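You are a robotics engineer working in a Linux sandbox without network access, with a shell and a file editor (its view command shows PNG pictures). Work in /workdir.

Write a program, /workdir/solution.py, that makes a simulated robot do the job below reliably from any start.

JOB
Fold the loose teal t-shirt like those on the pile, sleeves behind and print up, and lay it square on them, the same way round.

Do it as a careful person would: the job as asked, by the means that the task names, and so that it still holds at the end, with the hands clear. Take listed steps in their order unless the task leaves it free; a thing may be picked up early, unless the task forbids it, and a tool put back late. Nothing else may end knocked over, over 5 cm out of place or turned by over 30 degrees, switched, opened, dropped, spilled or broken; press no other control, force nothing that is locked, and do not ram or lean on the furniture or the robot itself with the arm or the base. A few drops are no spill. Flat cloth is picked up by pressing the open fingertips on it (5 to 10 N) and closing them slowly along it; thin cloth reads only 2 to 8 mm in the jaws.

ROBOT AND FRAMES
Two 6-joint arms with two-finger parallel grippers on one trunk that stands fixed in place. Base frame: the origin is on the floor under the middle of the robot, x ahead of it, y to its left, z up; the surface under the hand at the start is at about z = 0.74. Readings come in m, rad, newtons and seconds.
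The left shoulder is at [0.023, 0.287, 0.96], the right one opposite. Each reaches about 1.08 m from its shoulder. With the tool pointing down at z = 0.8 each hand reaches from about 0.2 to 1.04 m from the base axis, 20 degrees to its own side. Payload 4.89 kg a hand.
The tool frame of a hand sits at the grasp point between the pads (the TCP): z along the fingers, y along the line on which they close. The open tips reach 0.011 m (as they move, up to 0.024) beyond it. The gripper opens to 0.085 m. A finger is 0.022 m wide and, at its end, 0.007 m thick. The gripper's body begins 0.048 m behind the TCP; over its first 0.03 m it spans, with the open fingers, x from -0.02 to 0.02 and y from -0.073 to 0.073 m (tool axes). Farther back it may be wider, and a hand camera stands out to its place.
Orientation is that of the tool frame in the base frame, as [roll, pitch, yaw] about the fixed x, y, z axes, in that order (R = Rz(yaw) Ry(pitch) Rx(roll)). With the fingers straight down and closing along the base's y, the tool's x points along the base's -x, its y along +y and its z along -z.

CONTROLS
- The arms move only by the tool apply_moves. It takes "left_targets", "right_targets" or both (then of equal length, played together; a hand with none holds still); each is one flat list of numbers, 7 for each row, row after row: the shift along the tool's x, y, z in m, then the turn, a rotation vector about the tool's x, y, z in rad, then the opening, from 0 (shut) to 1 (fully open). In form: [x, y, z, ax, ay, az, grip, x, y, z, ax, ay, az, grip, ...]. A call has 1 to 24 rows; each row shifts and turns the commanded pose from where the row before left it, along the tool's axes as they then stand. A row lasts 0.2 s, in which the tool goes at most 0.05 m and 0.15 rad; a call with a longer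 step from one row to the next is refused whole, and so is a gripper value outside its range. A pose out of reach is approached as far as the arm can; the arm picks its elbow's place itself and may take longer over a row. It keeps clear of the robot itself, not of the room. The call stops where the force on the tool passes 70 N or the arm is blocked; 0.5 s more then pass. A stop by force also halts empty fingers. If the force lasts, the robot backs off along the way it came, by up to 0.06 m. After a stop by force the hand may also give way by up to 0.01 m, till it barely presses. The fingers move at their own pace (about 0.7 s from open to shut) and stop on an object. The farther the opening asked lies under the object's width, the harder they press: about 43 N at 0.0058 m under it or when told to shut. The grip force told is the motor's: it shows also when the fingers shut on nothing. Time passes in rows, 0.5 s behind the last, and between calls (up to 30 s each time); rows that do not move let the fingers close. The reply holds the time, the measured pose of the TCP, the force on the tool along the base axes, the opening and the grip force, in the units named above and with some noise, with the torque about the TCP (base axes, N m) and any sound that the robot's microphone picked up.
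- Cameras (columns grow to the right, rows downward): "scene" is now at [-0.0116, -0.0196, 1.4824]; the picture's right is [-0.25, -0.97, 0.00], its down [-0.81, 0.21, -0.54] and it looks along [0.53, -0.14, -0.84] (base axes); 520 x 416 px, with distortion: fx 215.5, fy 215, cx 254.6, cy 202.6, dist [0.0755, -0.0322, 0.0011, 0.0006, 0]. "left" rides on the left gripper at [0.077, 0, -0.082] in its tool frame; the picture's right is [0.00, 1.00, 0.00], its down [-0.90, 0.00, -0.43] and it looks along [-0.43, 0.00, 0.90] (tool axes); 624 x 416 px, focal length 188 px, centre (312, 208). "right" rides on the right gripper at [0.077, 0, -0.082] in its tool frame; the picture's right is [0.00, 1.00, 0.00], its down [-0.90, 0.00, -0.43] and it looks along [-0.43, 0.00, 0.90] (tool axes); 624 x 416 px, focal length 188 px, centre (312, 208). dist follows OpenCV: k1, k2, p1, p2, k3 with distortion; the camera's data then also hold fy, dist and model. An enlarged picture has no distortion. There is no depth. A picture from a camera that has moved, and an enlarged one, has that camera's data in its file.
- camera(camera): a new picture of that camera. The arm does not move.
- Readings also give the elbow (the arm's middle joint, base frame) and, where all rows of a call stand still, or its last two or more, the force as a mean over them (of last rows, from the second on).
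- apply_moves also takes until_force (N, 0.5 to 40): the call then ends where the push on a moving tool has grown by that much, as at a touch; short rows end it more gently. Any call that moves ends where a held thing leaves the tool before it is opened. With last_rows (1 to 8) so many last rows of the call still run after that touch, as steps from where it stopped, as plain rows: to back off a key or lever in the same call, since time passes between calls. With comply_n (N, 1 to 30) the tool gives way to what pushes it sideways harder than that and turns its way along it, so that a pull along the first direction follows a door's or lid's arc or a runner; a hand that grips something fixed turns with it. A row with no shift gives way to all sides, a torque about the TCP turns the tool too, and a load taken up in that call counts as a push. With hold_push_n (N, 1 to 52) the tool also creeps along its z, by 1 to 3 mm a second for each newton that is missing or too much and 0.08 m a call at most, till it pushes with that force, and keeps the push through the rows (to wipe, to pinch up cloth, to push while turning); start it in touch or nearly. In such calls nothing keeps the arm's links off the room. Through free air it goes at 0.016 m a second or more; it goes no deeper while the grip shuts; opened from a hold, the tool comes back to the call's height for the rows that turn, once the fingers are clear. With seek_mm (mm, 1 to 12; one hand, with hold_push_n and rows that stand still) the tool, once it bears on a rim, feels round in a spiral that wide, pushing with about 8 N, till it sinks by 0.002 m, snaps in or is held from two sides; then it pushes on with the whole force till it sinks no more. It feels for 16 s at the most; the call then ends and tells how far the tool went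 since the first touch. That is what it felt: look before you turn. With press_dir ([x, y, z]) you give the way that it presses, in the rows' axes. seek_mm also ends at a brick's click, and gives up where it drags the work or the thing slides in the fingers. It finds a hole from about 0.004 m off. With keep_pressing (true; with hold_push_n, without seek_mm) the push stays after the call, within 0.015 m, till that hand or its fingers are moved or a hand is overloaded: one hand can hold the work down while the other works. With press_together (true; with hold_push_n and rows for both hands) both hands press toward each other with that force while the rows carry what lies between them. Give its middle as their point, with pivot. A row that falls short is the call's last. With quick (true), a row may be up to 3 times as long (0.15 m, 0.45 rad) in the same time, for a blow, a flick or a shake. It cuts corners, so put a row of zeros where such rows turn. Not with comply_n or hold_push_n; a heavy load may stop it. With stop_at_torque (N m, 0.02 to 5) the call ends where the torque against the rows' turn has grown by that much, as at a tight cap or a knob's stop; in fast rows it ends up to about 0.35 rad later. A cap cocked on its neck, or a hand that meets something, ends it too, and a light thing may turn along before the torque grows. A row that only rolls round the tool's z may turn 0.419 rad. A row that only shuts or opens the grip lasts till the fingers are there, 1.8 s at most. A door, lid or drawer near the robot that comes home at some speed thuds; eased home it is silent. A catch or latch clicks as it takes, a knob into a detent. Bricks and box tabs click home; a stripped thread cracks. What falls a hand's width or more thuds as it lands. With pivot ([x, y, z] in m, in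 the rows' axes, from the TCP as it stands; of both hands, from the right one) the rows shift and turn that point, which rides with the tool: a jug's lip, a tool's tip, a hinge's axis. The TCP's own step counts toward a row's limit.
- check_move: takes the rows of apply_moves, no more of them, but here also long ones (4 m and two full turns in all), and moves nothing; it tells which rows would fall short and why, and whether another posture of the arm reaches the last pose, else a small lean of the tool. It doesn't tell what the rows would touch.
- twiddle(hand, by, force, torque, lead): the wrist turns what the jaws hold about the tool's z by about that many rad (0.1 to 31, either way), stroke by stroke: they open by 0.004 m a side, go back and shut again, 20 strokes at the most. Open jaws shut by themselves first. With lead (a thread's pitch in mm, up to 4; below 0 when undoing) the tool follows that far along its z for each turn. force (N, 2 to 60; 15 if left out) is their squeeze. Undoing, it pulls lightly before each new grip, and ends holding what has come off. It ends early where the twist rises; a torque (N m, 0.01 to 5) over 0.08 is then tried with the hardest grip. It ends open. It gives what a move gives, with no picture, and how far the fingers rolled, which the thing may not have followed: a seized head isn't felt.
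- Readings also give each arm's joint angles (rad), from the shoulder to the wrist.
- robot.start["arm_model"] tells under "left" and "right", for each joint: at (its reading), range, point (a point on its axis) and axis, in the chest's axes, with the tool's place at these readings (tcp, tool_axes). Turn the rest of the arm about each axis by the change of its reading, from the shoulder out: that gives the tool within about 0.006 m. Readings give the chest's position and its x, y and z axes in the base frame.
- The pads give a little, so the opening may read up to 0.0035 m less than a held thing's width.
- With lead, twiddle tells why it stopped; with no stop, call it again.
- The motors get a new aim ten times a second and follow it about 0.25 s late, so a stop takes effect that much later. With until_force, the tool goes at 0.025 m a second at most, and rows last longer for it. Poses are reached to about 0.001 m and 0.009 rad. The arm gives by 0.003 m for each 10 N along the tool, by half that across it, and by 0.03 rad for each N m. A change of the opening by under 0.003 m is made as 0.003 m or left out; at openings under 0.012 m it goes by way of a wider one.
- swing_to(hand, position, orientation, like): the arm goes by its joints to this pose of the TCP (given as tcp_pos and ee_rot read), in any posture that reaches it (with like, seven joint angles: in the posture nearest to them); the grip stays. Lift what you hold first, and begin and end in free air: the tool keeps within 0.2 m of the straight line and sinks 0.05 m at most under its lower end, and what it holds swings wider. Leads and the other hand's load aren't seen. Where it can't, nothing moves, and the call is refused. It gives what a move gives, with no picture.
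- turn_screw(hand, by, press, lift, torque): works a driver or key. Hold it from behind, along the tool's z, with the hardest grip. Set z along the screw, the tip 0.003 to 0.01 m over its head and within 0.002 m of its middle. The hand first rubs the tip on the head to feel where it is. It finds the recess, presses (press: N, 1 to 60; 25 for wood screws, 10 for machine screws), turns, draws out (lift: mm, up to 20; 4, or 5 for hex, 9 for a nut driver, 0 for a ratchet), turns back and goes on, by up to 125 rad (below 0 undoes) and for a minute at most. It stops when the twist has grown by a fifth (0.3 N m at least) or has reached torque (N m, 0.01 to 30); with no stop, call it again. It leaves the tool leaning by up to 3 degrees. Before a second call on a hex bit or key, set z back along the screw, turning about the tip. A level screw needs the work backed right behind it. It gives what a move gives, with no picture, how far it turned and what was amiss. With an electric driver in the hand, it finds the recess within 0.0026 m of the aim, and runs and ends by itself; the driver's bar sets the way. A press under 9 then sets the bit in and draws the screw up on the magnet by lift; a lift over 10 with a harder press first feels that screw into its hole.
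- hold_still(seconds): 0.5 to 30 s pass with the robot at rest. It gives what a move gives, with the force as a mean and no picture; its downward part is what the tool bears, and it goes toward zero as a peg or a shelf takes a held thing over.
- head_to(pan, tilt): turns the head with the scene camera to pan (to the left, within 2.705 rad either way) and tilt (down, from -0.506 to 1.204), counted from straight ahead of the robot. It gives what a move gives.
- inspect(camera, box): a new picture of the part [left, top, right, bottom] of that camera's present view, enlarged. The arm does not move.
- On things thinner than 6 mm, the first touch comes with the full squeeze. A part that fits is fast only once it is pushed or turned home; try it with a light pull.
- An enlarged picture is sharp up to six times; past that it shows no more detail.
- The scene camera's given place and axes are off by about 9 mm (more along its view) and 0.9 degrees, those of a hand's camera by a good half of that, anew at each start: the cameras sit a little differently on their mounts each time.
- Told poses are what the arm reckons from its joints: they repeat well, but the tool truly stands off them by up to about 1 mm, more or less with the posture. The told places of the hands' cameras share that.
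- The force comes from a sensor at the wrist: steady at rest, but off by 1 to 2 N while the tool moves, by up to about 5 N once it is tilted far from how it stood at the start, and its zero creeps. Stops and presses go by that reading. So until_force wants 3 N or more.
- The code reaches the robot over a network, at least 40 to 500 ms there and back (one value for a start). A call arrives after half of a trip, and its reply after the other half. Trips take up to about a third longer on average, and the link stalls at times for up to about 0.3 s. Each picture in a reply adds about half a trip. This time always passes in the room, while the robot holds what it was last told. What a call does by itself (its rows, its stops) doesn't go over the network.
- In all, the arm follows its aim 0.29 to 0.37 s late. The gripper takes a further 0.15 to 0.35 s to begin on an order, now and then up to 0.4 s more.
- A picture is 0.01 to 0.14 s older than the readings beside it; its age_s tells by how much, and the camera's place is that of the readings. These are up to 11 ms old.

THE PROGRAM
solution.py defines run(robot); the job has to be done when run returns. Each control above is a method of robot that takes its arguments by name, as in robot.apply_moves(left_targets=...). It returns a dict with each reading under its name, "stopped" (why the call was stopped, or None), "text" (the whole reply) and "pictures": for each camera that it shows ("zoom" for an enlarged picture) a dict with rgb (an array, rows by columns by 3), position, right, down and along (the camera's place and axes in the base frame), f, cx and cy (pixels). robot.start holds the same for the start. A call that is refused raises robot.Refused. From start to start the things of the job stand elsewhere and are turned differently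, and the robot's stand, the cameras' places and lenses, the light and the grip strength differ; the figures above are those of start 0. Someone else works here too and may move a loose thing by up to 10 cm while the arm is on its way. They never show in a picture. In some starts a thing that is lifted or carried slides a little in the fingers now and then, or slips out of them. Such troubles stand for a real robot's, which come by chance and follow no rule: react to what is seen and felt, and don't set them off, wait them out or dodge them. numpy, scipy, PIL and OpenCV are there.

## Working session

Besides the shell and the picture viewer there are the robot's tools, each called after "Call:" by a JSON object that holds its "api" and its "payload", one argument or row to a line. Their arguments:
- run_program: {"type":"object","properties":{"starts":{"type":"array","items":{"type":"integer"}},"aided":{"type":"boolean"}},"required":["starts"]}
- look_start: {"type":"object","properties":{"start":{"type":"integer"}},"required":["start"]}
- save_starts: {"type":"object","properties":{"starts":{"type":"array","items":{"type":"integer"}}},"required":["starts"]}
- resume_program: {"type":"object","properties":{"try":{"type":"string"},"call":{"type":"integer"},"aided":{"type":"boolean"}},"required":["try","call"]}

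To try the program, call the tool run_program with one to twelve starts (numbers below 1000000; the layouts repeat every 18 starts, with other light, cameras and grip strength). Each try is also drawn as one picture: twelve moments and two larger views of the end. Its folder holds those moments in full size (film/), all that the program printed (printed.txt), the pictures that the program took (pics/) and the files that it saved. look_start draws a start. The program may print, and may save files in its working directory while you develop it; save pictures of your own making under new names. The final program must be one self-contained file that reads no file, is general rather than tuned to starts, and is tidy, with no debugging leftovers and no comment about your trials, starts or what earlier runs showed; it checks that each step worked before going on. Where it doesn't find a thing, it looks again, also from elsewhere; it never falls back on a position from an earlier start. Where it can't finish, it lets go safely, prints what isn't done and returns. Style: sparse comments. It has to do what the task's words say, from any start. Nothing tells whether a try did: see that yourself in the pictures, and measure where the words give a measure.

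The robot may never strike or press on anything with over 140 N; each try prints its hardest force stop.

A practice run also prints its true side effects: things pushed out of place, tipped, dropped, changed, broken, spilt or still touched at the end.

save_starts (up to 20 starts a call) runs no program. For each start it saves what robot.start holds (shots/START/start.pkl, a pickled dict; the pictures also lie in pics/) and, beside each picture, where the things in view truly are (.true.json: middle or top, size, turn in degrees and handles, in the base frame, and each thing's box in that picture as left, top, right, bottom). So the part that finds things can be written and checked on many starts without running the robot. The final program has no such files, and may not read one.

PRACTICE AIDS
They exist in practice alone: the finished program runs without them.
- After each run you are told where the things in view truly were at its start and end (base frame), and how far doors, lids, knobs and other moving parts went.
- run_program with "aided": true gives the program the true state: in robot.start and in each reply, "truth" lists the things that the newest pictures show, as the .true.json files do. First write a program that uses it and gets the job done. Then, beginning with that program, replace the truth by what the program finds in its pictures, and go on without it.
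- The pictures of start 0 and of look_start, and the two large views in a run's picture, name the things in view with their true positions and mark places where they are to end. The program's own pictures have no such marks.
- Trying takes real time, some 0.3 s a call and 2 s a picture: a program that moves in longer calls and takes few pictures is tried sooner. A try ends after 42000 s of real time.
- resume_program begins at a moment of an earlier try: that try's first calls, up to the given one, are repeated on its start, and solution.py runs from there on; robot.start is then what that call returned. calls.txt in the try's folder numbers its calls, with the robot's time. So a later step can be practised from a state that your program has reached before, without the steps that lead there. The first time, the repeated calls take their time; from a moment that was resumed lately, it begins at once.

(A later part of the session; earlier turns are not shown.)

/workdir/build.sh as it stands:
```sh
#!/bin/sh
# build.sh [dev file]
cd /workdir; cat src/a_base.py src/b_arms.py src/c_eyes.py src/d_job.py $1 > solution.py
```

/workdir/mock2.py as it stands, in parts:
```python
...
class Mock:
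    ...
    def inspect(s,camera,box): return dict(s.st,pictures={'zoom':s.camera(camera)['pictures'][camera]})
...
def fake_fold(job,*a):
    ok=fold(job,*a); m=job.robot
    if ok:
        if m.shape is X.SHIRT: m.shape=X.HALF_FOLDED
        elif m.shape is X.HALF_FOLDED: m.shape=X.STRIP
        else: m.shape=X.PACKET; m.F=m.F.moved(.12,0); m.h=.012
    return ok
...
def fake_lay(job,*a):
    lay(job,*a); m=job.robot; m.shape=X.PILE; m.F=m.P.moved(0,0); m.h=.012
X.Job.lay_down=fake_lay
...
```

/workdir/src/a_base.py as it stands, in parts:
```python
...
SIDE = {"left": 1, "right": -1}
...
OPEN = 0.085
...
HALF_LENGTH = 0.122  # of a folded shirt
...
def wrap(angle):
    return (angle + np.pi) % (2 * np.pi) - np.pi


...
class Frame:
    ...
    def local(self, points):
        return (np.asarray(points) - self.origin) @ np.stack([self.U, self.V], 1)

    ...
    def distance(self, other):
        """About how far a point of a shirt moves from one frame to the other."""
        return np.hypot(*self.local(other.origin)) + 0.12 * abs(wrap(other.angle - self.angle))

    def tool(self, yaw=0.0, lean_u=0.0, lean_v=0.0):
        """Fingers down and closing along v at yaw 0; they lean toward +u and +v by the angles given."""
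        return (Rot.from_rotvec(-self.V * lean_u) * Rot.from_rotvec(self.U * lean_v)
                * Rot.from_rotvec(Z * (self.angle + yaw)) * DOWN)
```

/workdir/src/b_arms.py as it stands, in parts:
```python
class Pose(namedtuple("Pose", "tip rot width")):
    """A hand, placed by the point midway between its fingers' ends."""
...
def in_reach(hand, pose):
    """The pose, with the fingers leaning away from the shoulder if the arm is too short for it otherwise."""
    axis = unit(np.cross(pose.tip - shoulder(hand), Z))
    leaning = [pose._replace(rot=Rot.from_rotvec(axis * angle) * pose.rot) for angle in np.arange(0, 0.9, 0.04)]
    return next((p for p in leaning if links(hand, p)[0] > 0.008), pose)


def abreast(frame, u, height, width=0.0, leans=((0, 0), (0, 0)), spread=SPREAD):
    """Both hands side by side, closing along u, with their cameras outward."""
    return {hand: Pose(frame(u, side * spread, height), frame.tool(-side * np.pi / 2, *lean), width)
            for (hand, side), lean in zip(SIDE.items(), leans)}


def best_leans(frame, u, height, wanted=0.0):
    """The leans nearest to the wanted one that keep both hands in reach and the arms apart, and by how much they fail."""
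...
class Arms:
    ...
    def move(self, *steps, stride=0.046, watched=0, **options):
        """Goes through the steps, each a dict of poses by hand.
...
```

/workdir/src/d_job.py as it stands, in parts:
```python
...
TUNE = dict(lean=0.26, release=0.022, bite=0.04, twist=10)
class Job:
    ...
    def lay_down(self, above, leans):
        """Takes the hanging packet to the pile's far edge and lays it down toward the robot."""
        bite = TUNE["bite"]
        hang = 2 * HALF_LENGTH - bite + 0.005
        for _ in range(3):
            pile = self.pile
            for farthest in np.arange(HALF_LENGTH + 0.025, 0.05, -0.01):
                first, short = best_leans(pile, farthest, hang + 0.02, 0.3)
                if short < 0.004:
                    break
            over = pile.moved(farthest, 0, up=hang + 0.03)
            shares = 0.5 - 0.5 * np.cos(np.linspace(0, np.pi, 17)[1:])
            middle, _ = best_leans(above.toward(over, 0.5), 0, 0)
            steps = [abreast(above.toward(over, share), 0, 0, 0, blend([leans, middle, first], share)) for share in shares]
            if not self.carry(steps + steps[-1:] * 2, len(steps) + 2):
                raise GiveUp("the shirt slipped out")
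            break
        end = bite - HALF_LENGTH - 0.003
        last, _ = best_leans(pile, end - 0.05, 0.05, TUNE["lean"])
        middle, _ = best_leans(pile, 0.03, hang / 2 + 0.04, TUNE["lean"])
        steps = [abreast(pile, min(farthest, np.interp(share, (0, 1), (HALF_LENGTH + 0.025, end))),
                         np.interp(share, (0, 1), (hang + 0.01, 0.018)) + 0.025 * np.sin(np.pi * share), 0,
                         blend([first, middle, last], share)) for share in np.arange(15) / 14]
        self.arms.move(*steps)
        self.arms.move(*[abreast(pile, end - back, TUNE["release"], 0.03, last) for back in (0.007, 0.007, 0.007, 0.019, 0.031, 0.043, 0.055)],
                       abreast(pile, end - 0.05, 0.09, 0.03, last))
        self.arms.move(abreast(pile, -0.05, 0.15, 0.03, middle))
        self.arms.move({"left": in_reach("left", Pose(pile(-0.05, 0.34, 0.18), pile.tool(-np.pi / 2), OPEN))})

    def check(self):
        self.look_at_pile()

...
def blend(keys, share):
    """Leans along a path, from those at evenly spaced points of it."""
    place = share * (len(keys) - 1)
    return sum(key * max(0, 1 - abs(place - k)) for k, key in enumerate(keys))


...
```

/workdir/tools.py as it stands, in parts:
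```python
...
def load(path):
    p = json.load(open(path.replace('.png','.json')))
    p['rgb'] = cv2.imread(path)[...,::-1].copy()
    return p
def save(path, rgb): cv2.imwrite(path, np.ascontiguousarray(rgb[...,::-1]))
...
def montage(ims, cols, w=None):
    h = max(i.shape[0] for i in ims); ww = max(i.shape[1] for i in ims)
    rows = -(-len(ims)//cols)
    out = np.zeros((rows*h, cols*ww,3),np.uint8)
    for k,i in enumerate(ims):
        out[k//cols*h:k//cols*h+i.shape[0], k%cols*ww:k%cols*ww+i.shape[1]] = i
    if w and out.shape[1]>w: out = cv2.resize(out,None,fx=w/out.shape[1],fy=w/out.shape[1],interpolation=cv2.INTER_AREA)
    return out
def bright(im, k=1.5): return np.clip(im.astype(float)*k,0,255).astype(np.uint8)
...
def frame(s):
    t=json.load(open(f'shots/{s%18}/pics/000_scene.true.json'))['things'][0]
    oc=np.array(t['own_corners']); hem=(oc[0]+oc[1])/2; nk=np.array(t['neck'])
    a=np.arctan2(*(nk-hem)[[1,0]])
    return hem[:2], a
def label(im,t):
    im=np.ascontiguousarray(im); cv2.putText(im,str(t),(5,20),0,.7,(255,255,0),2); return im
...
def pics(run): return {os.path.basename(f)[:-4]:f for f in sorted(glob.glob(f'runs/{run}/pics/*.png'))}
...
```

```bash
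cd /workdir; python3 - <<'EOF'
s=open('src/d_job.py').read()
a=s.index('        last, _ = best_leans(pile, end - 0.05'); b=s.index('    def check(self)')
s=s[:a]+'''        middle, last, away = (best_leans(pile, u, height, TUNE["lean"])[0]
                              for u, height in ((0.03, hang / 2 + 0.04), (end, 0.018), (end - 0.055, 0.05)))
        steps = [abreast(pile, min(farthest, np.interp(share, (0, 1), (HALF_LENGTH + 0.025, end))),
                         np.interp(share, (0, 1), (hang + 0.01, 0.018)) + 0.025 * np.sin(np.pi * share), 0,
                         blend([first, middle, last], share)) for share in np.arange(15) / 14]
        self.arms.move(*steps)
        self.arms.move(*[abreast(pile, end - 0.007 - 0.048 * share, TUNE["release"], 0.03, blend([last, away], share))
                         for share in (0, 0, 0, 0.25, 0.5, 0.75, 1)], abreast(pile, end - 0.05, 0.08, 0.03, away))
        left = self.arms.aim["left"]
        self.arms.move({"left": left._replace(tip=pile(end, 0.25, 0.1))},
                       {"left": in_reach("left", Pose(pile(end, 0.4, 0.16), pile.tool(-np.pi / 2), OPEN))})

'''+s[b:]
open('src/d_job.py','w').write(s)
EOF
./build.sh; export OMP_NUM_THREADS=1 OPENBLAS_NUM_THREADS=1; (python3 mock2.py 0 3 5 10 11 18 21 23 > /tmp/a.txt 2>&1 &  python3 mock2.py 12 13 15 14 28 29 32 33 > /tmp/b.txt 2>&1; wait); cat /tmp/a.txt /tmp/b.txt
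```

```text
0 time 129.6 calls 87 gap (np.float64(0.03), 'w2', 'w2') 18
3 time 130.4 calls 87 gap (np.float64(0.032), 'knuckle', 'upper') 17
5 time 131.2 calls 87 gap (np.float64(0.05), 'w2', 'upper') 18
10 time 131.0 calls 87 gap (np.float64(0.029), 'knuckle', 'upper') 17
11 time 129.2 calls 87 gap (np.float64(0.03), 'knuckle', 'upper') 23
18 time 129.6 calls 87 gap (np.float64(0.038), 'w2', 'w2') 24
21 time 130.4 calls 87 gap (np.float64(0.032), 'w2', 'w2') 19
23 time 131.4 calls 87 gap (np.float64(0.021), 'w2', 'upper') 21
12 time 129.4 calls 87 gap (np.float64(0.032), 'w2', 'upper') 17
13 time 130.8 calls 87 gap (np.float64(0.024), 'w2', 'upper') 16
15 time 128.8 calls 87 gap (np.float64(0.036), 'w2', 'w2') 19
14 time 132.7 calls 88 gap (np.float64(0.049), 'w2', 'w2') 18
28 time 131.0 calls 87 gap (np.float64(0.03), 'knuckle', 'upper') 23
29 time 129.0 calls 87 gap (np.float64(0.029), 'knuckle', 'upper') 23
32 time 132.5 calls 88 gap (np.float64(0.036), 'w2', 'w2') 19
33 time 128.8 calls 87 gap (np.float64(0.03), 'w2', 'w2') 20
```

```bash
cd /workdir; cat > src/z_dev.py <<'EOF'


# ---------------------------------------------------------------- development only
import sys
import time
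LOG = []
TRUTH = {}
LAYOUT = {0.651: 0, 0.57: 1, 0.591: 2, 0.518: 3, 0.599: 4, 0.606: 5, 0.549: 6, 0.627: 7, 0.584: 8, 0.577: 9, 0.521: 10, 0.548: 11, 0.583: 12, 0.601: 13, 0.508: 14, 0.642: 15, 0.624: 16, 0.554: 17}
VARIANTS = {}


def log(*a):
    LOG.append(" ".join(str(x) for x in a))
    open("log.txt", "w").write("\n".join(LOG) + "\n")


def caller():
    f, out = sys._getframe(2), []
    while f:
        if f.f_code.co_name in Job.__dict__ or f.f_code.co_name in ("touch", "press"):
            out.append(f.f_code.co_name)
        f = f.f_back
    return "<".join(x for x in out if x != "do")


def fr(F):
    return None if F is None else [*F.origin.round(4).tolist(), round(float(F.angle), 4)]


def true_state(F, tag):
    t = [x for x in TRUTH.get("now") or [] if "own_corners" in x]
    if t:
        f = lambda p: [*F.local(p).round(3).tolist(), round(p[2] - F.origin[2].item(), 3)]
        t = t[0]
        log("TRUTH", tag, "centre", f(t["centre"]), "top", round(t["top_z"] - F.origin[2].item(), 3), "neck", f(t["neck"]), "corners", [f(p) for p in t["corners"]], "own", [f(p) for p in t["own_corners"]])


class Spy:
    def __init__(self, robot):
        self.r, self.start, self.Refused, self.n = robot, robot.start, robot.Refused, 0

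    def __getattr__(self, name):
        def call(**kw):
            out = getattr(self.r, name)(**kw)
            self.n += 1
            if out.get("truth"):
                TRUTH["now"] = out["truth"]
            if name == "apply_moves":
                log(f"  {self.n} t={out['time_s']} {caller()}", *[f"| {h[0]} z={out[h + '_tcp_pos'][2]} F={out[h + '_ft_force']} w={out[h + '_gripper_width']}" for h in SIDE if h + "_targets" in kw], out["stopped"] or "")
            elif name in ("camera", "inspect"):
                log(f"  {self.n} pic {kw['camera']} {caller()}")
            return out
        return call


def zoom(job, p, r=0.2):
    c = job.robot.start["pictures"]["scene"]
    d = np.array(p) - c["position"]
    z = d @ c["along"]
    x, y, k = c["cx"] + c["f"] * (d @ c["right"]) / z, c["cy"] + c["f"] * (d @ c["down"]) / z, c["f"] * r / z
    job.robot.inspect(camera="scene", box=[int(v) for v in (max(0, x - 1.25 * k), max(0, y - k), min(519, x + 1.25 * k), min(415, y + k))])


def after(owner, name, then):
    f = owner[name] if isinstance(owner, dict) else getattr(owner, name)

    def g(*a, **k):
        out = f(*a, **k)
        then(out, *a, **k)
        return out
    owner.__setitem__(name, g) if isinstance(owner, dict) else setattr(owner, name, g)


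def located(seen, job, name, *a, **k):
    c = seen.cloth
    log("LOCATE", name, fr(seen.frame), "in table", job.table.local(seen.frame.origin).round(3).tolist(), round(float(np.degrees(wrap(seen.frame.angle - job.table.angle))), 1), "extent", c.min(0).round(3).tolist(), c.max(0).round(3).tolist())
    true_state(seen.frame, name)
    if k.get("height", a[2] if len(a) > 2 else 0) > 0.01:
        zoom(job, seen.frame.origin)


def ended(out, job, *a, **k):
    zoom(job, job.pile.origin, 0.17)
    true_state(job.pile, "end")
    piles = [t for t in TRUTH.get("now") or [] if "size" in t]
    if piles:
        t = max(piles, key=lambda t: t["centre"][2])
        log("PILE true in mine", job.pile.local(t["centre"]).round(4).tolist(), round(t["yaw"] + 90 - float(np.degrees(job.pile.angle)), 1))


after(globals(), "fit", lambda out, views, outline, frame, *a, **k: log("   fit", caller(), "share", round(float(out[1]), 2), "moved", round(float(out[0].distance(frame)), 4)))
after(globals(), "best_leans", lambda out, F, u, h, *a: log("   leans", round(float(u), 3), round(float(h), 3), np.degrees(out[0]).round().tolist(), round(float(out[1]), 3)))
after(Job, "locate", located)
after(Job, "survey", lambda out, job: log("SURVEY", fr(job.table), "MOUNTS", {h: job.mounts[h].round(5).tolist() for h in SIDE}))
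after(Job, "survey_pile", lambda out, job: log("PILE", fr(job.pile)))
after(Job, "pick_up", lambda out, job, *a: (zoom(job, out[0](0, 0, -0.12)), true_state(out[0], "hang")))
after(Job, "check", ended)
plain_run = run


def run(robot):
    if robot.start.get("truth"):
        TUNE.update(VARIANTS.get(LAYOUT.get(robot.start["truth"][0]["centre"][0]), {}))
    log("TUNE", TUNE)
    plain_run(Spy(robot))
EOF
cat > exp/v1.py <<'EOF'


VARIANTS = {0: dict(), 1: dict(release=0.018), 2: dict(release=0.028), 3: dict(), 5: dict(lean=0.6), 10: dict(release=0.018), 14: dict(release=0.028), 15: dict(lean=0.6, release=0.018),
            11: dict(twist=14), 8: dict(bite=0.034), 9: dict(lean=0.6, release=0.028), 6: dict(bite=0.046, twist=14)}
EOF
./build.sh "src/z_dev.py exp/v1.py"; sed -i 's/ok=fold(job,\*a); m=job.robot/ok=fold(job,*a); m=job.robot.__dict__.get("r",job.robot)/; s/lay(job,\*a); m=job.robot;/lay(job,*a); m=job.robot.__dict__.get("r",job.robot);/' mock2.py; python3 mock2.py 3; grep -v ' t=\| pic ' log.txt | cut -c1-200; rm log.txt
```

```text
3 time 130.4 calls 91 gap (np.float64(0.032), 'knuckle', 'upper') 18
TUNE {'lean': 0.26, 'release': 0.022, 'bite': 0.04, 'twist': 10}
   fit survey share 0.99 moved 0.0039
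SURVEY [0.5087, -0.0271, 0.74, 0.0384] MOUNTS {'left': [-0.00106, -0.00061, 0.00102, -0.00086, 0.00223, 3e-05], 'right': [0.00172, -0.00032, 0.00119, -9e-05, -0.00337, -0.00081]}
   fit locate share 1.0 moved 0.0009
LOCATE the shirt [0.5086, -0.0267, 0.74, 0.0364] in table [-0.0, 0.0] -0.1 extent [-0.248, -0.28] [0.244, 0.28]
   fit unmoved<pinch<fold<fold_side share 0.95 moved 0.0009
   fit locate<fold_side share 0.59 moved 0.002
   fit locate<fold_side share 1.0 moved 0.0016
LOCATE the shirt [0.5086, -0.0274, 0.74, 0.0386] in table [-0.0, -0.0] 0.0 extent [-0.25, -0.28] [0.244, 0.098]
   fit unmoved<pinch<fold<fold_side share 0.9 moved 0.0014
   fit locate<fold_side share 0.57 moved 0.0169
   fit locate<fold_side share 1.0 moved 0.006
LOCATE the shirt [0.5086, -0.0265, 0.74, 0.0377] in table [-0.0, 0.001] -0.0 extent [-0.248, -0.1] [0.244, 0.098]
   fit unmoved<pinch<fold<fold_hem share 0.95 moved 0.0014
   fit locate<fold_hem share 1.0 moved 0.0064
LOCATE the folded shirt [0.6278, -0.023, 0.74, 0.0376] in table [0.119, -0.0] -0.0 extent [-0.122, -0.098] [0.122, 0.098]
   fit unmoved<turn_round share 1.0 moved 0.0007
   fit locate<turn_round share 1.0 moved 0.0014
LOCATE the folded shirt [0.4452, -0.029, 0.74, -3.0186] in table [-0.064, 0.001] -175.2 extent [-0.122, -0.1] [0.122, 0.1]
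   fit survey_pile share 1.0 moved 0.0035
   fit survey_pile share 1.0 moved 0.0035
PILE [0.3887, -0.4588, 0.8022, -0.0191]
   leans 0.0 0.0 [[0.0, -0.0], [0.0, 0.0]] 0.0
   fit unmoved<pinch<pick_up share 1.0 moved 0.0016
   leans 0.147 0.229 [[30.0, -7.0], [20.0, 0.0]] 0.0
   leans 0.0 0.0 [[0.0, -0.0], [0.0, 0.0]] 0.0
   leans 0.03 0.144 [[10.0, -0.0], [20.0, 0.0]] 0.0
   leans -0.085 0.018 [[-10.0, -0.0], [10.0, 0.0]] 0.0
   leans -0.14 0.05 [[-20.0, -0.0], [-30.0, 7.0]] 0.0
```

Call:
{"api": "run_program", "payload": {
  "starts": [108,109,110,111,113,100,104,105,101,116,117,114],
  "aided": true
}}

```text
start 108: the program ran to its end; ended at 152 s after 92 calls; force stops 0; side effects: none; picture: runs/009_start108/film.png
truly, at the start (base frame, m): teal recital t-shirt middle [0.651, -0.127, 0.742], its own corners (two of the hem, then the upper outer ends) [[0.408, -0.331, 0.742], [0.376, 0.032, 0.743], [0.753, 0.158, 0.743], [0.801, -0.389, 0.743]], the middle of its top edge [0.874, -0.107, 0.742], 100% lying open; folded recital t-shirt middle [0.595, -0.554, 0.792], turned -96.0 degrees; folded recital t-shirt middle [0.597, -0.565, 0.771], turned -95.0 degrees; folded recital t-shirt middle [0.603, -0.562, 0.75], turned -98.0 degrees
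truly, at the end (base frame, m): teal recital t-shirt middle [0.577, -0.549, 0.817], its own corners (two of the hem, then the upper outer ends) [[0.677, -0.503, 0.808], [0.649, -0.607, 0.803], [0.625, -0.505, 0.833], [0.617, -0.588, 0.815]], the middle of its top edge [0.691, -0.57, 0.804], 27% lying open; folded recital t-shirt middle [0.595, -0.554, 0.792], turned -96.0 degrees; folded recital t-shirt middle [0.597, -0.565, 0.771], turned -95.0 degrees; folded recital t-shirt middle [0.603, -0.562, 0.75], turned -98.0 degrees

start 109: the program ran to its end; ended at 157 s after 93 calls; force stops 0; side effects: none; picture: runs/009_start109/film.png
truly, at the start (base frame, m): teal recital t-shirt middle [0.57, 0.039, 0.742], its own corners (two of the hem, then the upper outer ends) [[0.292, -0.113, 0.742], [0.332, 0.249, 0.743], [0.727, 0.298, 0.743], [0.665, -0.248, 0.743]], the middle of its top edge [0.792, 0.014, 0.742], 100% lying open; folded recital t-shirt middle [0.504, -0.472, 0.792], turned -107.0 degrees; folded recital t-shirt middle [0.504, -0.484, 0.771], turned -105.0 degrees; folded recital t-shirt middle [0.511, -0.478, 0.75], turned -108.0 degrees
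truly, at the end (base frame, m): teal recital t-shirt middle [0.504, -0.471, 0.813], its own corners (two of the hem, then the upper outer ends) [[0.643, -0.427, 0.806], [0.588, -0.574, 0.808], [0.55, -0.436, 0.813], [0.538, -0.525, 0.808]], the middle of its top edge [0.62, -0.516, 0.8], 29% lying open; folded recital t-shirt middle [0.504, -0.472, 0.792], turned -107.0 degrees; folded recital t-shirt middle [0.504, -0.484, 0.771], turned -105.0 degrees; folded recital t-shirt middle [0.511, -0.478, 0.75], turned -108.0 degrees

start 110: the program ran to its end; ended at 149 s after 92 calls; force stops 0; side effects: none; picture: runs/009_start110/film.png
truly, at the start (base frame, m): teal recital t-shirt middle [0.591, 0.088, 0.742], its own corners (two of the hem, then the upper outer ends) [[0.351, -0.119, 0.742], [0.314, 0.244, 0.743], [0.69, 0.374, 0.743], [0.744, -0.173, 0.743]], the middle of its top edge [0.814, 0.11, 0.742], 100% lying open; folded recital t-shirt middle [0.487, -0.368, 0.792], turned -115.0 degrees; folded recital t-shirt middle [0.486, -0.375, 0.771], turned -114.0 degrees; folded recital t-shirt middle [0.494, -0.369, 0.75], turned -116.0 degrees
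truly, at the end (base frame, m): teal recital t-shirt middle [0.48, -0.365, 0.813], its own corners (two of the hem, then the upper outer ends) [[0.624, -0.341, 0.808], [0.566, -0.477, 0.809], [0.54, -0.338, 0.814], [0.504, -0.407, 0.809]], the middle of its top edge [0.585, -0.428, 0.805], 29% lying open; folded recital t-shirt middle [0.487, -0.368, 0.792], turned -115.0 degrees; folded recital t-shirt middle [0.486, -0.375, 0.771], turned -114.0 degrees; folded recital t-shirt middle [0.494, -0.369, 0.75], turned -116.0 degrees

start 111: the program ran to its end; ended at 170 s after 91 calls; force stops 0; side effects: recital tee is still touched; picture: runs/009_start111/film.png
truly, at the start (base frame, m): teal recital t-shirt middle [0.518, -0.027, 0.742], its own corners (two of the hem, then the upper outer ends) [[0.266, -0.219, 0.742], [0.252, 0.146, 0.743], [0.634, 0.252, 0.743], [0.655, -0.296, 0.743]], the middle of its top edge [0.742, -0.018, 0.742], 100% lying open; folded recital t-shirt middle [0.389, -0.459, 0.792], turned -91.0 degrees; folded recital t-shirt middle [0.392, -0.465, 0.771], turned -90.0 degrees; folded recital t-shirt middle [0.396, -0.461, 0.75], turned -92.0 degrees
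truly, at the end (base frame, m): teal recital t-shirt middle [0.386, -0.456, 0.815], its own corners (two of the hem, then the upper outer ends) [[0.505, -0.384, 0.805], [0.492, -0.509, 0.807], [0.419, -0.402, 0.815], [0.435, -0.498, 0.815]], the middle of its top edge [0.509, -0.448, 0.802], 28% lying open; folded recital t-shirt middle [0.389, -0.459, 0.792], turned -91.0 degrees; folded recital t-shirt middle [0.392, -0.465, 0.771], turned -90.0 degrees; folded recital t-shirt middle [0.396, -0.461, 0.75], turned -92.0 degrees
Not done: an arm can't go on (out of reach).

start 113: the program ran to its end; ended at 117 s after 80 calls; force stops 0; side effects: none; picture: runs/009_start113/film.png
truly, at the start (base frame, m): teal recital t-shirt middle [0.606, -0.091, 0.742], its own corners (two of the hem, then the upper outer ends) [[0.369, -0.302, 0.742], [0.327, 0.06, 0.743], [0.7, 0.196, 0.743], [0.764, -0.349, 0.743]], the middle of its top edge [0.828, -0.065, 0.742], 100% lying open; folded recital t-shirt middle [0.464, -0.593, 0.792], turned -80.0 degrees; folded recital t-shirt middle [0.471, -0.593, 0.771], turned -79.0 degrees; folded recital t-shirt middle [0.475, -0.586, 0.75], turned -82.0 degrees
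truly, at the end (base frame, m): teal recital t-shirt middle [0.546, -0.1, 0.751], its own corners (two of the hem, then the upper outer ends) [[0.418, -0.085, 0.743], [0.423, -0.138, 0.742], [0.527, -0.048, 0.753], [0.53, -0.154, 0.749]], the middle of its top edge [0.431, -0.11, 0.742], 26% lying open
Not done: an arm can't go on (out of reach).

start 100: the program ran to its end; ended at 141 s after 88 calls; force stops 0; side effects: recital tee is still touched; picture: runs/009_start100/film.png
truly, at the start (base frame, m): teal recital t-shirt middle [0.521, 0.0, 0.742], its own corners (two of the hem, then the upper outer ends) [[0.244, -0.154, 0.742], [0.282, 0.209, 0.743], [0.676, 0.26, 0.743], [0.618, -0.286, 0.743]], the middle of its top edge [0.744, -0.023, 0.742], 100% lying open; folded recital t-shirt middle [0.414, -0.474, 0.792], turned -86.0 degrees; folded recital t-shirt middle [0.42, -0.476, 0.771], turned -85.0 degrees; folded recital t-shirt middle [0.425, -0.472, 0.75], turned -88.0 degrees
truly, at the end (base frame, m): teal recital t-shirt middle [0.405, -0.47, 0.813], its own corners (two of the hem, then the upper outer ends) [[0.511, -0.406, 0.807], [0.529, -0.515, 0.813], [0.434, -0.417, 0.818], [0.442, -0.517, 0.812]], the middle of its top edge [0.53, -0.457, 0.803], 28% lying open; folded recital t-shirt middle [0.414, -0.474, 0.792], turned -86.0 degrees; folded recital t-shirt middle [0.42, -0.476, 0.771], turned -85.0 degrees; folded recital t-shirt middle [0.425, -0.472, 0.75], turned -88.0 degrees
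Not done: an arm can't go on (stopped in row 7 (left hand): the arm was blocked (arm near the other arm); the commanded pose is now the measured one).

start 104: the program ran to its end; ended at 172 s after 95 calls; force stops 0; side effects: none; picture: runs/009_start104/film.png
truly, at the start (base frame, m): teal recital t-shirt middle [0.508, 0.022, 0.742], its own corners (two of the hem, then the upper outer ends) [[0.244, -0.154, 0.742], [0.253, 0.21, 0.743], [0.641, 0.293, 0.743], [0.628, -0.255, 0.743]], the middle of its top edge [0.732, 0.017, 0.742], 100% lying open; folded recital t-shirt middle [0.467, -0.484, 0.792], turned -118.0 degrees; folded recital t-shirt middle [0.466, -0.487, 0.771], turned -117.0 degrees; folded recital t-shirt middle [0.473, -0.485, 0.75], turned -120.0 degrees
truly, at the end (base frame, m): teal recital t-shirt middle [0.45, -0.476, 0.815], its own corners (two of the hem, then the upper outer ends) [[0.584, -0.482, 0.805], [0.521, -0.599, 0.814], [0.499, -0.469, 0.815], [0.482, -0.526, 0.807]], the middle of its top edge [0.555, -0.539, 0.806], 28% lying open; folded recital t-shirt middle [0.467, -0.484, 0.792], turned -118.0 degrees; folded recital t-shirt middle [0.466, -0.487, 0.771], turned -117.0 degrees; folded recital t-shirt middle [0.473, -0.485, 0.75], turned -120.0 degrees

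start 105: the program ran to its end; ended at 146 s after 93 calls; force stops 0; side effects: none; picture: runs/009_start105/film.png
truly, at the start (base frame, m): teal recital t-shirt middle [0.642, -0.079, 0.742], its own corners (two of the hem, then the upper outer ends) [[0.402, -0.287, 0.742], [0.365, 0.076, 0.743], [0.74, 0.207, 0.743], [0.796, -0.339, 0.743]], the middle of its top edge [0.865, -0.056, 0.742], 100% lying open; folded recital t-shirt middle [0.524, -0.447, 0.792], turned -97.0 degrees; folded recital t-shirt middle [0.526, -0.458, 0.771], turned -96.0 degrees; folded recital t-shirt middle [0.532, -0.455, 0.75], turned -98.0 degrees
truly, at the end (base frame, m): teal recital t-shirt middle [0.51, -0.448, 0.814], its own corners (two of the hem, then the upper outer ends) [[0.632, -0.416, 0.806], [0.628, -0.533, 0.813], [0.557, -0.41, 0.817], [0.532, -0.501, 0.814]], the middle of its top edge [0.625, -0.467, 0.807], 27% lying open; folded recital t-shirt middle [0.524, -0.447, 0.792], turned -97.0 degrees; folded recital t-shirt middle [0.526, -0.458, 0.771], turned -96.0 degrees; folded recital t-shirt middle [0.532, -0.455, 0.75], turned -98.0 degrees

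start 101: the program ran to its end; ended at 12 s after 7 calls; force stops 1, the hardest at 70 N; side effects: none; picture: runs/009_start101/film.png
truly, at the start (base frame, m): teal recital t-shirt middle [0.548, 0.122, 0.742], its own corners (two of the hem, then the upper outer ends) [[0.366, -0.138, 0.742], [0.242, 0.205, 0.743], [0.574, 0.423, 0.743], [0.761, -0.093, 0.743]], the middle of its top edge [0.759, 0.198, 0.742], 100% lying open; folded recital t-shirt middle [0.423, -0.293, 0.792], turned -73.0 degrees; folded recital t-shirt middle [0.43, -0.295, 0.771], turned -72.0 degrees; folded recital t-shirt middle [0.433, -0.285, 0.75], turned -75.0 degrees
truly, at the end (base frame, m): teal recital t-shirt middle [0.548, 0.122, 0.742], its own corners (two of the hem, then the upper outer ends) [[0.366, -0.138, 0.742], [0.242, 0.205, 0.743], [0.574, 0.423, 0.743], [0.761, -0.093, 0.743]], the middle of its top edge [0.759, 0.198, 0.742], 100% lying open; folded recital t-shirt middle [0.423, -0.293, 0.792], turned -73.0 degrees; folded recital t-shirt middle [0.43, -0.295, 0.771], turned -72.0 degrees; folded recital t-shirt middle [0.433, -0.285, 0.75], turned -75.0 degrees
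Not done: an arm can't go on (stopped in row 11 (left hand): the force on the tool passed its limit at 70 N (the readings are from after the stop); the commanded pose is now the measured one).

start 116: the program ran to its end; ended at 149 s after 93 calls; force stops 0; side effects: none; picture: runs/009_start116/film.png
truly, at the start (base frame, m): teal recital t-shirt middle [0.584, 0.118, 0.742], its own corners (two of the hem, then the upper outer ends) [[0.389, -0.133, 0.742], [0.282, 0.215, 0.743], [0.624, 0.417, 0.743], [0.786, -0.107, 0.743]], the middle of its top edge [0.798, 0.184, 0.742], 100% lying open; folded recital t-shirt middle [0.488, -0.333, 0.792], turned -92.0 degrees; folded recital t-shirt middle [0.49, -0.341, 0.771], turned -91.0 degrees; folded recital t-shirt middle [0.496, -0.337, 0.75], turned -94.0 degrees
truly, at the end (base frame, m): teal recital t-shirt middle [0.479, -0.328, 0.814], its own corners (two of the hem, then the upper outer ends) [[0.59, -0.237, 0.806], [0.599, -0.409, 0.811], [0.536, -0.297, 0.818], [0.52, -0.365, 0.807]], the middle of its top edge [0.599, -0.32, 0.804], 29% lying open; folded recital t-shirt middle [0.488, -0.333, 0.792], turned -92.0 degrees; folded recital t-shirt middle [0.49, -0.341, 0.771], turned -91.0 degrees; folded recital t-shirt middle [0.496, -0.337, 0.75], turned -94.0 degrees

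start 117: the program ran to its end; ended at 199 s after 94 calls; force stops 0; side effects: none; picture: runs/009_start117/film.png
truly, at the start (base frame, m): teal recital t-shirt middle [0.577, 0.083, 0.742], its own corners (two of the hem, then the upper outer ends) [[0.305, -0.08, 0.742], [0.331, 0.284, 0.743], [0.723, 0.348, 0.743], [0.684, -0.199, 0.743]], the middle of its top edge [0.8, 0.067, 0.742], 100% lying open; folded recital t-shirt middle [0.486, -0.416, 0.792], turned -108.0 degrees; folded recital t-shirt middle [0.486, -0.427, 0.771], turned -107.0 degrees; folded recital t-shirt middle [0.493, -0.421, 0.75], turned -110.0 degrees
truly, at the end (base frame, m): teal recital t-shirt middle [0.476, -0.415, 0.815], its own corners (two of the hem, then the upper outer ends) [[0.62, -0.373, 0.809], [0.557, -0.497, 0.814], [0.535, -0.388, 0.818], [0.515, -0.467, 0.822]], the middle of its top edge [0.594, -0.46, 0.804], 28% lying open; folded recital t-shirt middle [0.486, -0.416, 0.792], turned -108.0 degrees; folded recital t-shirt middle [0.486, -0.427, 0.771], turned -107.0 degrees; folded recital t-shirt middle [0.493, -0.421, 0.75], turned -110.0 degrees

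start 114: the program ran to its end; ended at 187 s after 93 calls; force stops 0; side effects: none; picture: runs/009_start114/film.png
truly, at the start (base frame, m): teal recital t-shirt middle [0.549, 0.077, 0.742], its own corners (two of the hem, then the upper outer ends) [[0.283, -0.097, 0.742], [0.296, 0.268, 0.743], [0.685, 0.347, 0.743], [0.667, -0.202, 0.743]], the middle of its top edge [0.773, 0.069, 0.742], 100% lying open; folded recital t-shirt middle [0.482, -0.454, 0.792], turned -120.0 degrees
truly, at the end (base frame, m): teal recital t-shirt middle [0.468, -0.445, 0.815], its own corners (two of the hem, then the upper outer ends) [[0.575, -0.454, 0.82], [0.53, -0.559, 0.81], [0.524, -0.417, 0.819], [0.466, -0.509, 0.813]], the middle of its top edge [0.577, -0.504, 0.805], 27% lying open; folded recital t-shirt middle [0.482, -0.454, 0.792], turned -120.0 degrees; folded recital t-shirt middle [0.48, -0.457, 0.771], turned -119.0 degrees; folded recital t-shirt middle [0.488, -0.455, 0.75], turned -122.0 degrees
```

```bash
cd /workdir; cat runs/009_start101/log.txt | cut -c1-250; echo; tail -22 runs/009_start113/log.txt | cut -c1-250; echo; tail -14 runs/009_start111/log.txt | cut -c1-250; echo; tail -8 runs/009_start100/log.txt | cut -c1-250; python3 -c "
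from tools import *
ims=[]
for s in [108,109,110,111,113,100,104,105,101,116,117,114]:
    r=f'009_start{s}'; z=[n for n in pics(r) if n.endswith('zoom')]
    f=pics(r)[z[-1]] if s not in (111,113,100,101) else sorted(glob.glob(f'runs/{r}/film/*.png'))[-1]
    ims.append(label(cv2.resize(bright(cv2.imread(f)[...,::-1],1.3),(468,374),interpolation=cv2.INTER_AREA),s))
save('v/a.png',montage(ims,4))
"
```

```text
TUNE {'lean': 0.26, 'release': 0.022, 'bite': 0.04, 'twist': 14}
  1 pic scene look<find<survey
  2 pic scene look<find<survey
  3 t=5.4 look_down<survey | l z=1.0509 F=[-0.4, 0.3, -0.2] w=0.0851 | r z=1.051 F=[0.2, -0.7, -0.3] w=0.0851 
  4 pic left look<look_down<survey
  5 pic right look<look_down<survey
  6 t=8.6 touch<survey | l z=0.7902 F=[-0.8, -0.6, 0.6] w=0.0 
  7 t=11.6 touch<survey | l z=0.7643 F=[-0.5, 0.1, 0.3] w=0.0 stopped in row 11 (left hand): the force on the tool passed its limit at 70 N (the readings are from after the stop); the commanded pose is now the measured one

  64 t=98.6 turn_round | r z=0.7569 F=[3.5, 2.0, 11.0] w=0.0859 
  65 t=102.1 turn_round | r z=0.946 F=[1.0, 0.2, -0.8] w=0.0853 
  66 t=105.0 look_down<locate<turn_round | l z=1.02 F=[0.1, -0.3, 0.1] w=0.0853 | r z=1.0168 F=[1.3, -0.3, -0.1] w=0.0853 
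  67 pic left look<look_down<locate<turn_round
  68 pic right look<look_down<locate<turn_round
   fit locate<turn_round share 0.99 moved 0.0063
LOCATE the folded shirt [0.5342, -0.1014, 0.7397, -3.0302] in table [-0.063, -0.002] 179.5 extent [-0.122, -0.1] [0.114, 0.1]
TRUTH the folded shirt centre [-0.012, -0.0, 0.011] top 0.038 neck [0.104, -0.003, 0.002] corners [[0.116, -0.091, 0.012], [0.114, 0.092, 0.018], [-0.111, 0.101, 0.021], [-0.116, -0.098, 0.023]] own [[0.114, -0.029, 0.003], [0.115, 0.024, 0.002], [0.
  69 pic scene turn_round
  70 t=107.3 look_at_pile<survey_pile | r z=1.0594 F=[1.0, -0.3, 0.1] w=0.0853 
  71 pic right look<look_at_pile<survey_pile
   fit survey_pile share 0.36 moved 0.0283
  72 pic scene look<find<survey_pile
  73 t=111.5 look_at_pile<survey_pile | r z=1.0577 F=[0.7, 0.2, 0.0] w=0.0853 
  74 pic right look<look_at_pile<survey_pile
   fit survey_pile share 0.38 moved 0.0049
  75 pic scene look<find<survey_pile
  76 t=113.7 look_at_pile<survey_pile | r z=1.058 F=[0.6, -0.7, -0.2] w=0.0853 
  77 t=114.6 look_at_pile<survey_pile | r z=1.0583 F=[0.7, -0.9, 0.5] w=0.0853 
  78 t=115.5 look_at_pile<survey_pile | r z=1.0581 F=[1.0, -0.4, -0.1] w=0.0853 
  79 t=116.4 look_at_pile<survey_pile | r z=1.0582 F=[0.7, -0.4, -0.4] w=0.0853 
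  80 t=117.2 look_at_pile<survey_pile | r z=1.0581 F=[0.6, -0.4, -0.5] w=0.0853 

  84 pic scene 
TRUTH hang centre [-0.007, 0.001, -0.087] top 0.026 neck [-0.002, 0.006, -0.214] corners [[-0.071, -0.082, -0.183], [0.002, -0.101, 0.0], [0.002, 0.101, -0.121], [-0.055, 0.095, -0.203]] own [[-0.02, 0.069, -0.217], [-0.016, -0.049, -0.205], [0.001, 
   leans 0.147 0.229 [[30.0, -7.0], [20.0, 0.0]] 0.0
   leans 0.0 0.0 [[0.0, -0.0], [0.0, 0.0]] 0.0
  85 t=158.8 carry<lay_down | l z=1.059 F=[0.9, 0.1, 0.6] w=0.0072 | r z=1.0646 F=[-0.3, 0.2, -0.4] w=0.0076 
   leans 0.03 0.144 [[10.0, -0.0], [20.0, 0.0]] 0.0
   leans -0.085 0.018 [[-10.0, -0.0], [10.0, 0.0]] 0.0
   leans -0.14 0.05 [[-20.0, -0.0], [-30.0, 7.0]] 0.0
  86 t=163.2 lay_down | l z=0.8462 F=[0.9, -0.9, 2.0] w=0.0068 | r z=0.8569 F=[0.2, 0.3, 0.0] w=0.0076 
  87 t=165.0 lay_down | l z=0.8458 F=[-0.3, -0.7, 0.8] w=0.03 | r z=0.857 F=[-0.1, 0.2, 0.1] w=0.0304 
  88 t=166.2 lay_down | l z=0.8457 F=[0.0, -0.6, 0.8] w=0.03 | r z=0.8561 F=[-0.1, 0.0, 0.3] w=0.0304 
  89 t=167.4 lay_down | l z=0.8458 F=[1.1, -0.4, 0.6] w=0.03 | r z=0.8533 F=[0.1, 0.1, 0.1] w=0.0304 
  90 t=168.7 lay_down | l z=0.8459 F=[-0.4, -0.3, 1.0] w=0.03 | r z=0.8504 F=[0.1, 0.8, -0.1] w=0.0304 
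  91 t=169.8 lay_down | l z=0.8471 F=[0.1, -0.4, 0.4] w=0.03 | r z=0.8493 F=[0.3, 0.4, -0.4] w=0.0304 

   leans 0.147 0.229 [[20.0, -14.0], [20.0, 0.0]] 0.0
   leans 0.0 0.0 [[0.0, -0.0], [0.0, 0.0]] 0.0
  86 t=135.3 carry<lay_down | l z=1.0616 F=[0.8, 0.5, -1.0] w=0.006 | r z=1.0658 F=[-0.5, 0.5, -0.1] w=0.006 
   leans 0.03 0.144 [[20.0, -0.0], [30.0, 0.0]] 0.0
   leans -0.085 0.018 [[-10.0, -0.0], [10.0, 0.0]] 0.0
   leans -0.14 0.05 [[-20.0, -0.0], [0.0, 0.0]] 0.0
  87 t=139.6 lay_down | l z=0.8443 F=[1.6, -0.1, 3.4] w=0.006 | r z=0.8458 F=[0.5, 0.8, 0.6] w=0.006 
  88 t=141.4 lay_down | l z=0.8421 F=[-0.5, 0.4, 1.3] w=0.03 | r z=0.8448 F=[-1.0, -0.1, 0.0] w=0.03 stopped in row 7 (left hand): the arm was blocked (arm near the other arm); the commanded pose is now the measured one
```

View /workdir/v/a.png

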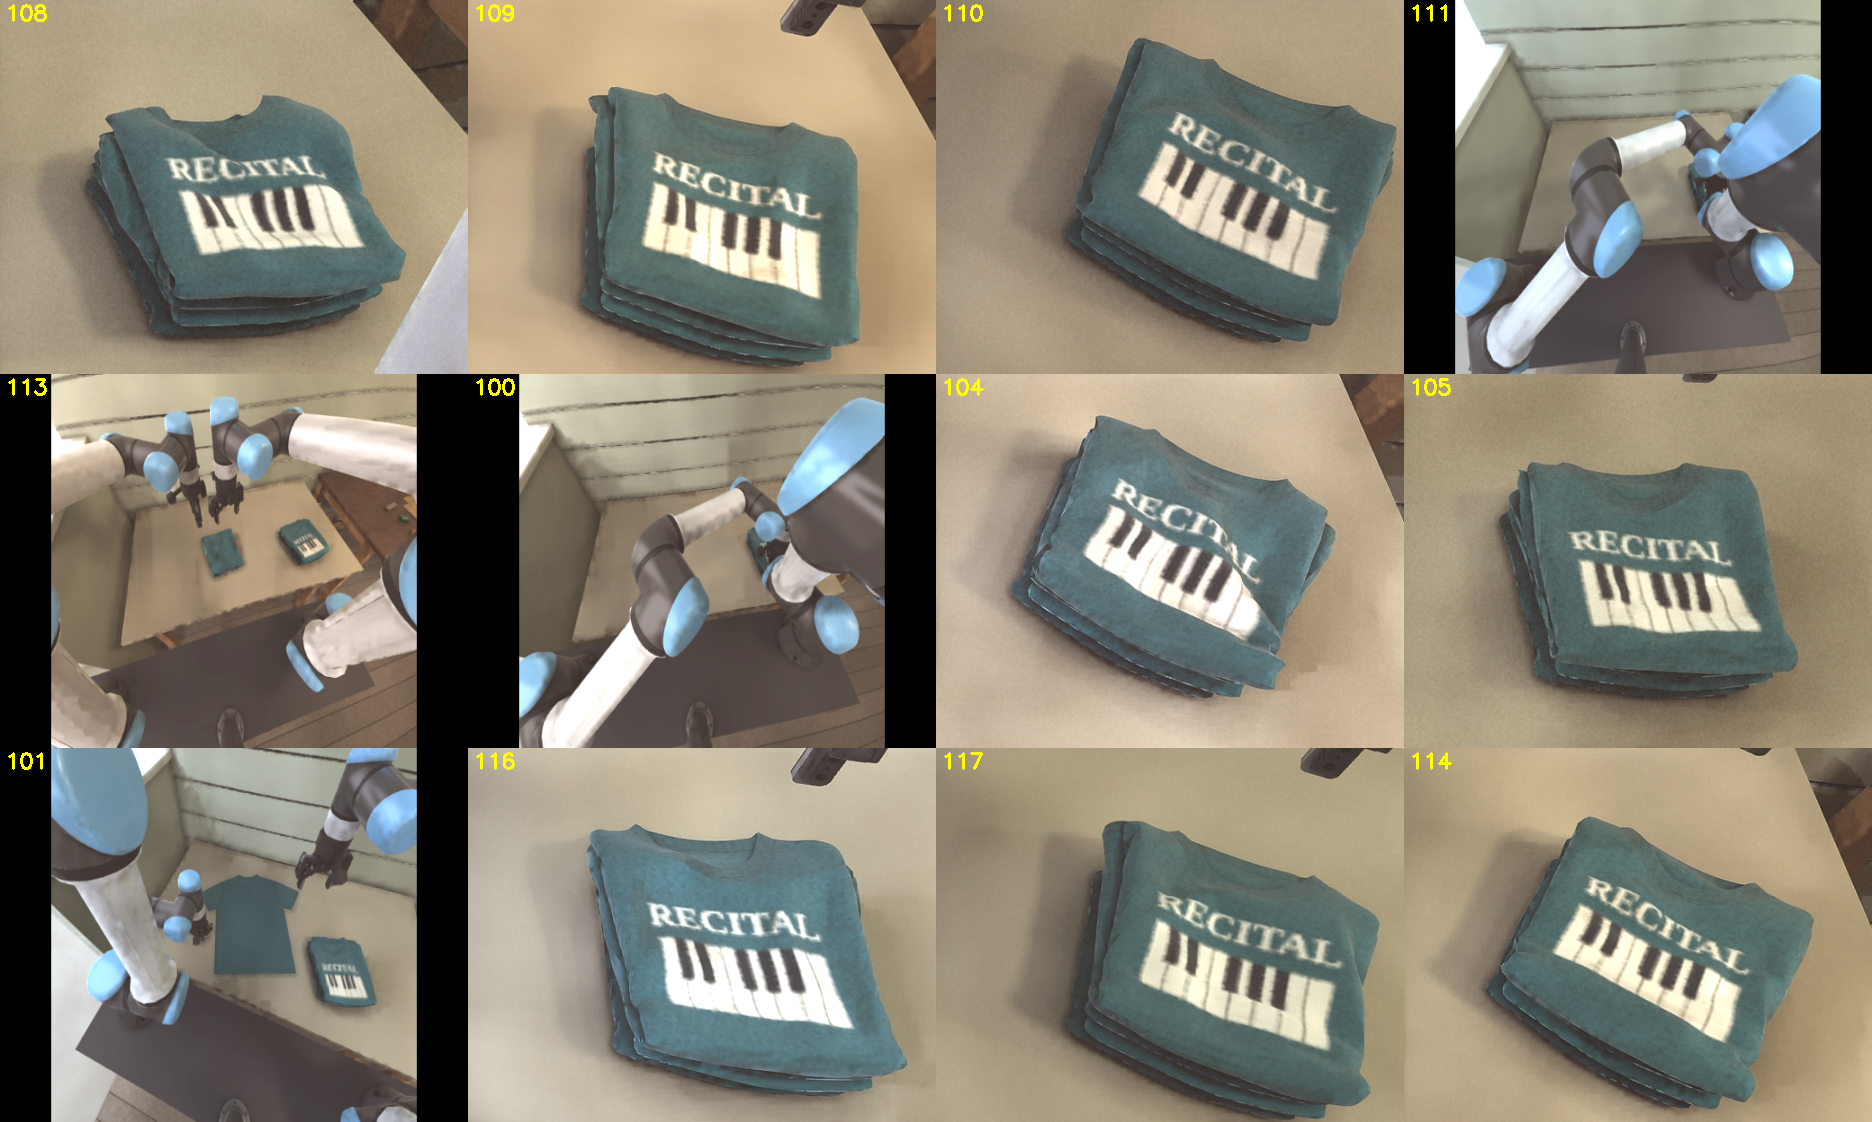

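```bash
cd /workdir; tail -8 runs/009_start111/calls.txt | cut -c1-900; echo; tail -3 runs/009_start100/calls.txt | cut -c1-900; echo; tail -2 runs/009_start113/calls.txt | cut -c1-600; ls runs/009_start111; grep -h "^SURVEY\|^PILE\|survey_pile share" runs/009_*/log.txt | cut -c1-70 | awk '{printf "%s ; ", $0} /true in/ {print ""}'
```

```text
84 153.8 s inspect
85 158.8 s apply_moves
86 163.2 s apply_moves
87 165.0 s apply_moves
88 166.2 s apply_moves
89 167.4 s apply_moves
90 168.7 s apply_moves
91 169.8 s apply_moves

86 135.3 s apply_moves
87 139.6 s apply_moves
88 141.4 s apply_moves

79 116.4 s apply_moves
80 117.2 s apply_moves
calls.txt
film
film.png
log.txt
pics
printed.txt
solution.py
SURVEY [0.5112, 0.0012, 0.7398, -0.1059] MOUNTS {'left': [0.00027, -0. ;    fit survey_pile share 1.0 moved 0.0066 ;    fit survey_pile share 1.0 moved 0.002 ; PILE [0.4143, -0.4726, 0.8034, 0.0648] ; SURVEY [0.4973, 0.0229, 0.7398, -0.0244] MOUNTS {'left': [0.0051, 0.00 ;    fit survey_pile share 0.99 moved 0.0045 ;    fit survey_pile share 0.99 moved 0.0023 ; PILE [0.4669, -0.4835, 0.8027, -0.498] ; PILE true in mine [0.0003, -0.0004] 0.5 ; 
SURVEY [0.6318, -0.0787, 0.7402, 0.0984] MOUNTS {'left': [0.00306, -0. ;    fit survey_pile share 1.0 moved 0.007 ;    fit survey_pile share 0.99 moved 0.0031 ; PILE [0.5235, -0.4456, 0.8021, -0.1238] ; PILE true in mine [0.0007, -0.0013] 0.1 ; 
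SURVEY [0.6402, -0.1276, 0.7403, 0.0818] MOUNTS {'left': [0.00065, 0.0 ;    fit survey_pile share 1.0 moved 0.0091 ;    fit survey_pile share 0.99 moved 0.0026 ; PILE [0.5942, -0.5533, 0.8022, -0.1149] ; PILE true in mine [0.0009, -0.0006] 0.6 ; 
SURVEY [0.5603, 0.0404, 0.7402, -0.1123] MOUNTS {'left': [0.00183, -0. ;    fit survey_pile share 0.99 moved 0.0027 ;    fit survey_pile share 1.0 moved 0.0019 ; PILE [0.5047, -0.4706, 0.8011, -0.2916] ; PILE true in mine [-0.0003, -0.0015] -0.3 ; 
SURVEY [0.5808, 0.0867, 0.7403, 0.1002] MOUNTS {'left': [0.00148, 0.00 ;    fit survey_pile share 0.99 moved 0.0038 ;    fit survey_pile share 1.0 moved 0.0027 ; PILE [0.4877, -0.3682, 0.8026, -0.4363] ; PILE true in mine [-0.0007, -0.0001] -0.0 ; 
SURVEY [0.5075, -0.0279, 0.7401, 0.0411] MOUNTS {'left': [0.00145, -0. ;    fit survey_pile share 1.0 moved 0.0077 ;    fit survey_pile share 1.0 moved 0.0033 ; PILE [0.3887, -0.46, 0.8026, -0.0161] ; SURVEY [0.5965, -0.0919, 0.7397, 0.12] MOUNTS {'left': [0.00402, -0.00 ;    fit survey_pile share 0.36 moved 0.0283 ;    fit survey_pile share 0.38 moved 0.0049 ; SURVEY [0.5389, 0.0779, 0.74, -0.0323] MOUNTS {'left': [0.00285, -0.00 ;    fit survey_pile share 1.0 moved 0.0042 ;    fit survey_pile share 0.99 moved 0.0028 ; PILE [0.4824, -0.4537, 0.8025, -0.5259] ; PILE true in mine [-0.0002, -0.0004] 0.1 ; 
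SURVEY [0.5737, 0.1133, 0.7402, 0.3043] MOUNTS {'left': [0.00271, -0.0 ;    fit survey_pile share 1.0 moved 0.0045 ;    fit survey_pile share 1.0 moved 0.0022 ; PILE [0.489, -0.3341, 0.8035, -0.0351] ; PILE true in mine [-0.001, 0.0011] 0.0 ; 
SURVEY [0.5669, 0.0831, 0.7399, -0.0653] MOUNTS {'left': [0.00301, -0. ;    fit survey_pile share 1.0 moved 0.0078 ;    fit survey_pile share 0.99 moved 0.0024 ; PILE [0.4871, -0.4177, 0.8022, -0.3161] ; PILE true in mine [-0.0016, 0.0013] 0.1 ; 
```

```bash
cd /workdir; python3 -c "
from tools import *
r='009_start113'; P=pics(r); print(list(P)[-6:])
ims=[bright(load(P[n])['rgb'],1.3) for n in list(P) if n.endswith('right')][-2:]
for s in (100,111):
  ims+= [bright(cv2.resize(cv2.imread(f'runs/009_start{s}/film.png')[...,::-1][-520:],None,fx=.8,fy=.8),1.1)]
save('v/a.png',np.vstack([montage(ims[:2],2,1248)]+[cv2.resize(i,(1248,int(i.shape[0]*1248/i.shape[1]))) for i in ims[2:]]))
"
```

```text
['084_right', '085_zoom', '087_right', '088_scene', '090_right', '091_scene']
```

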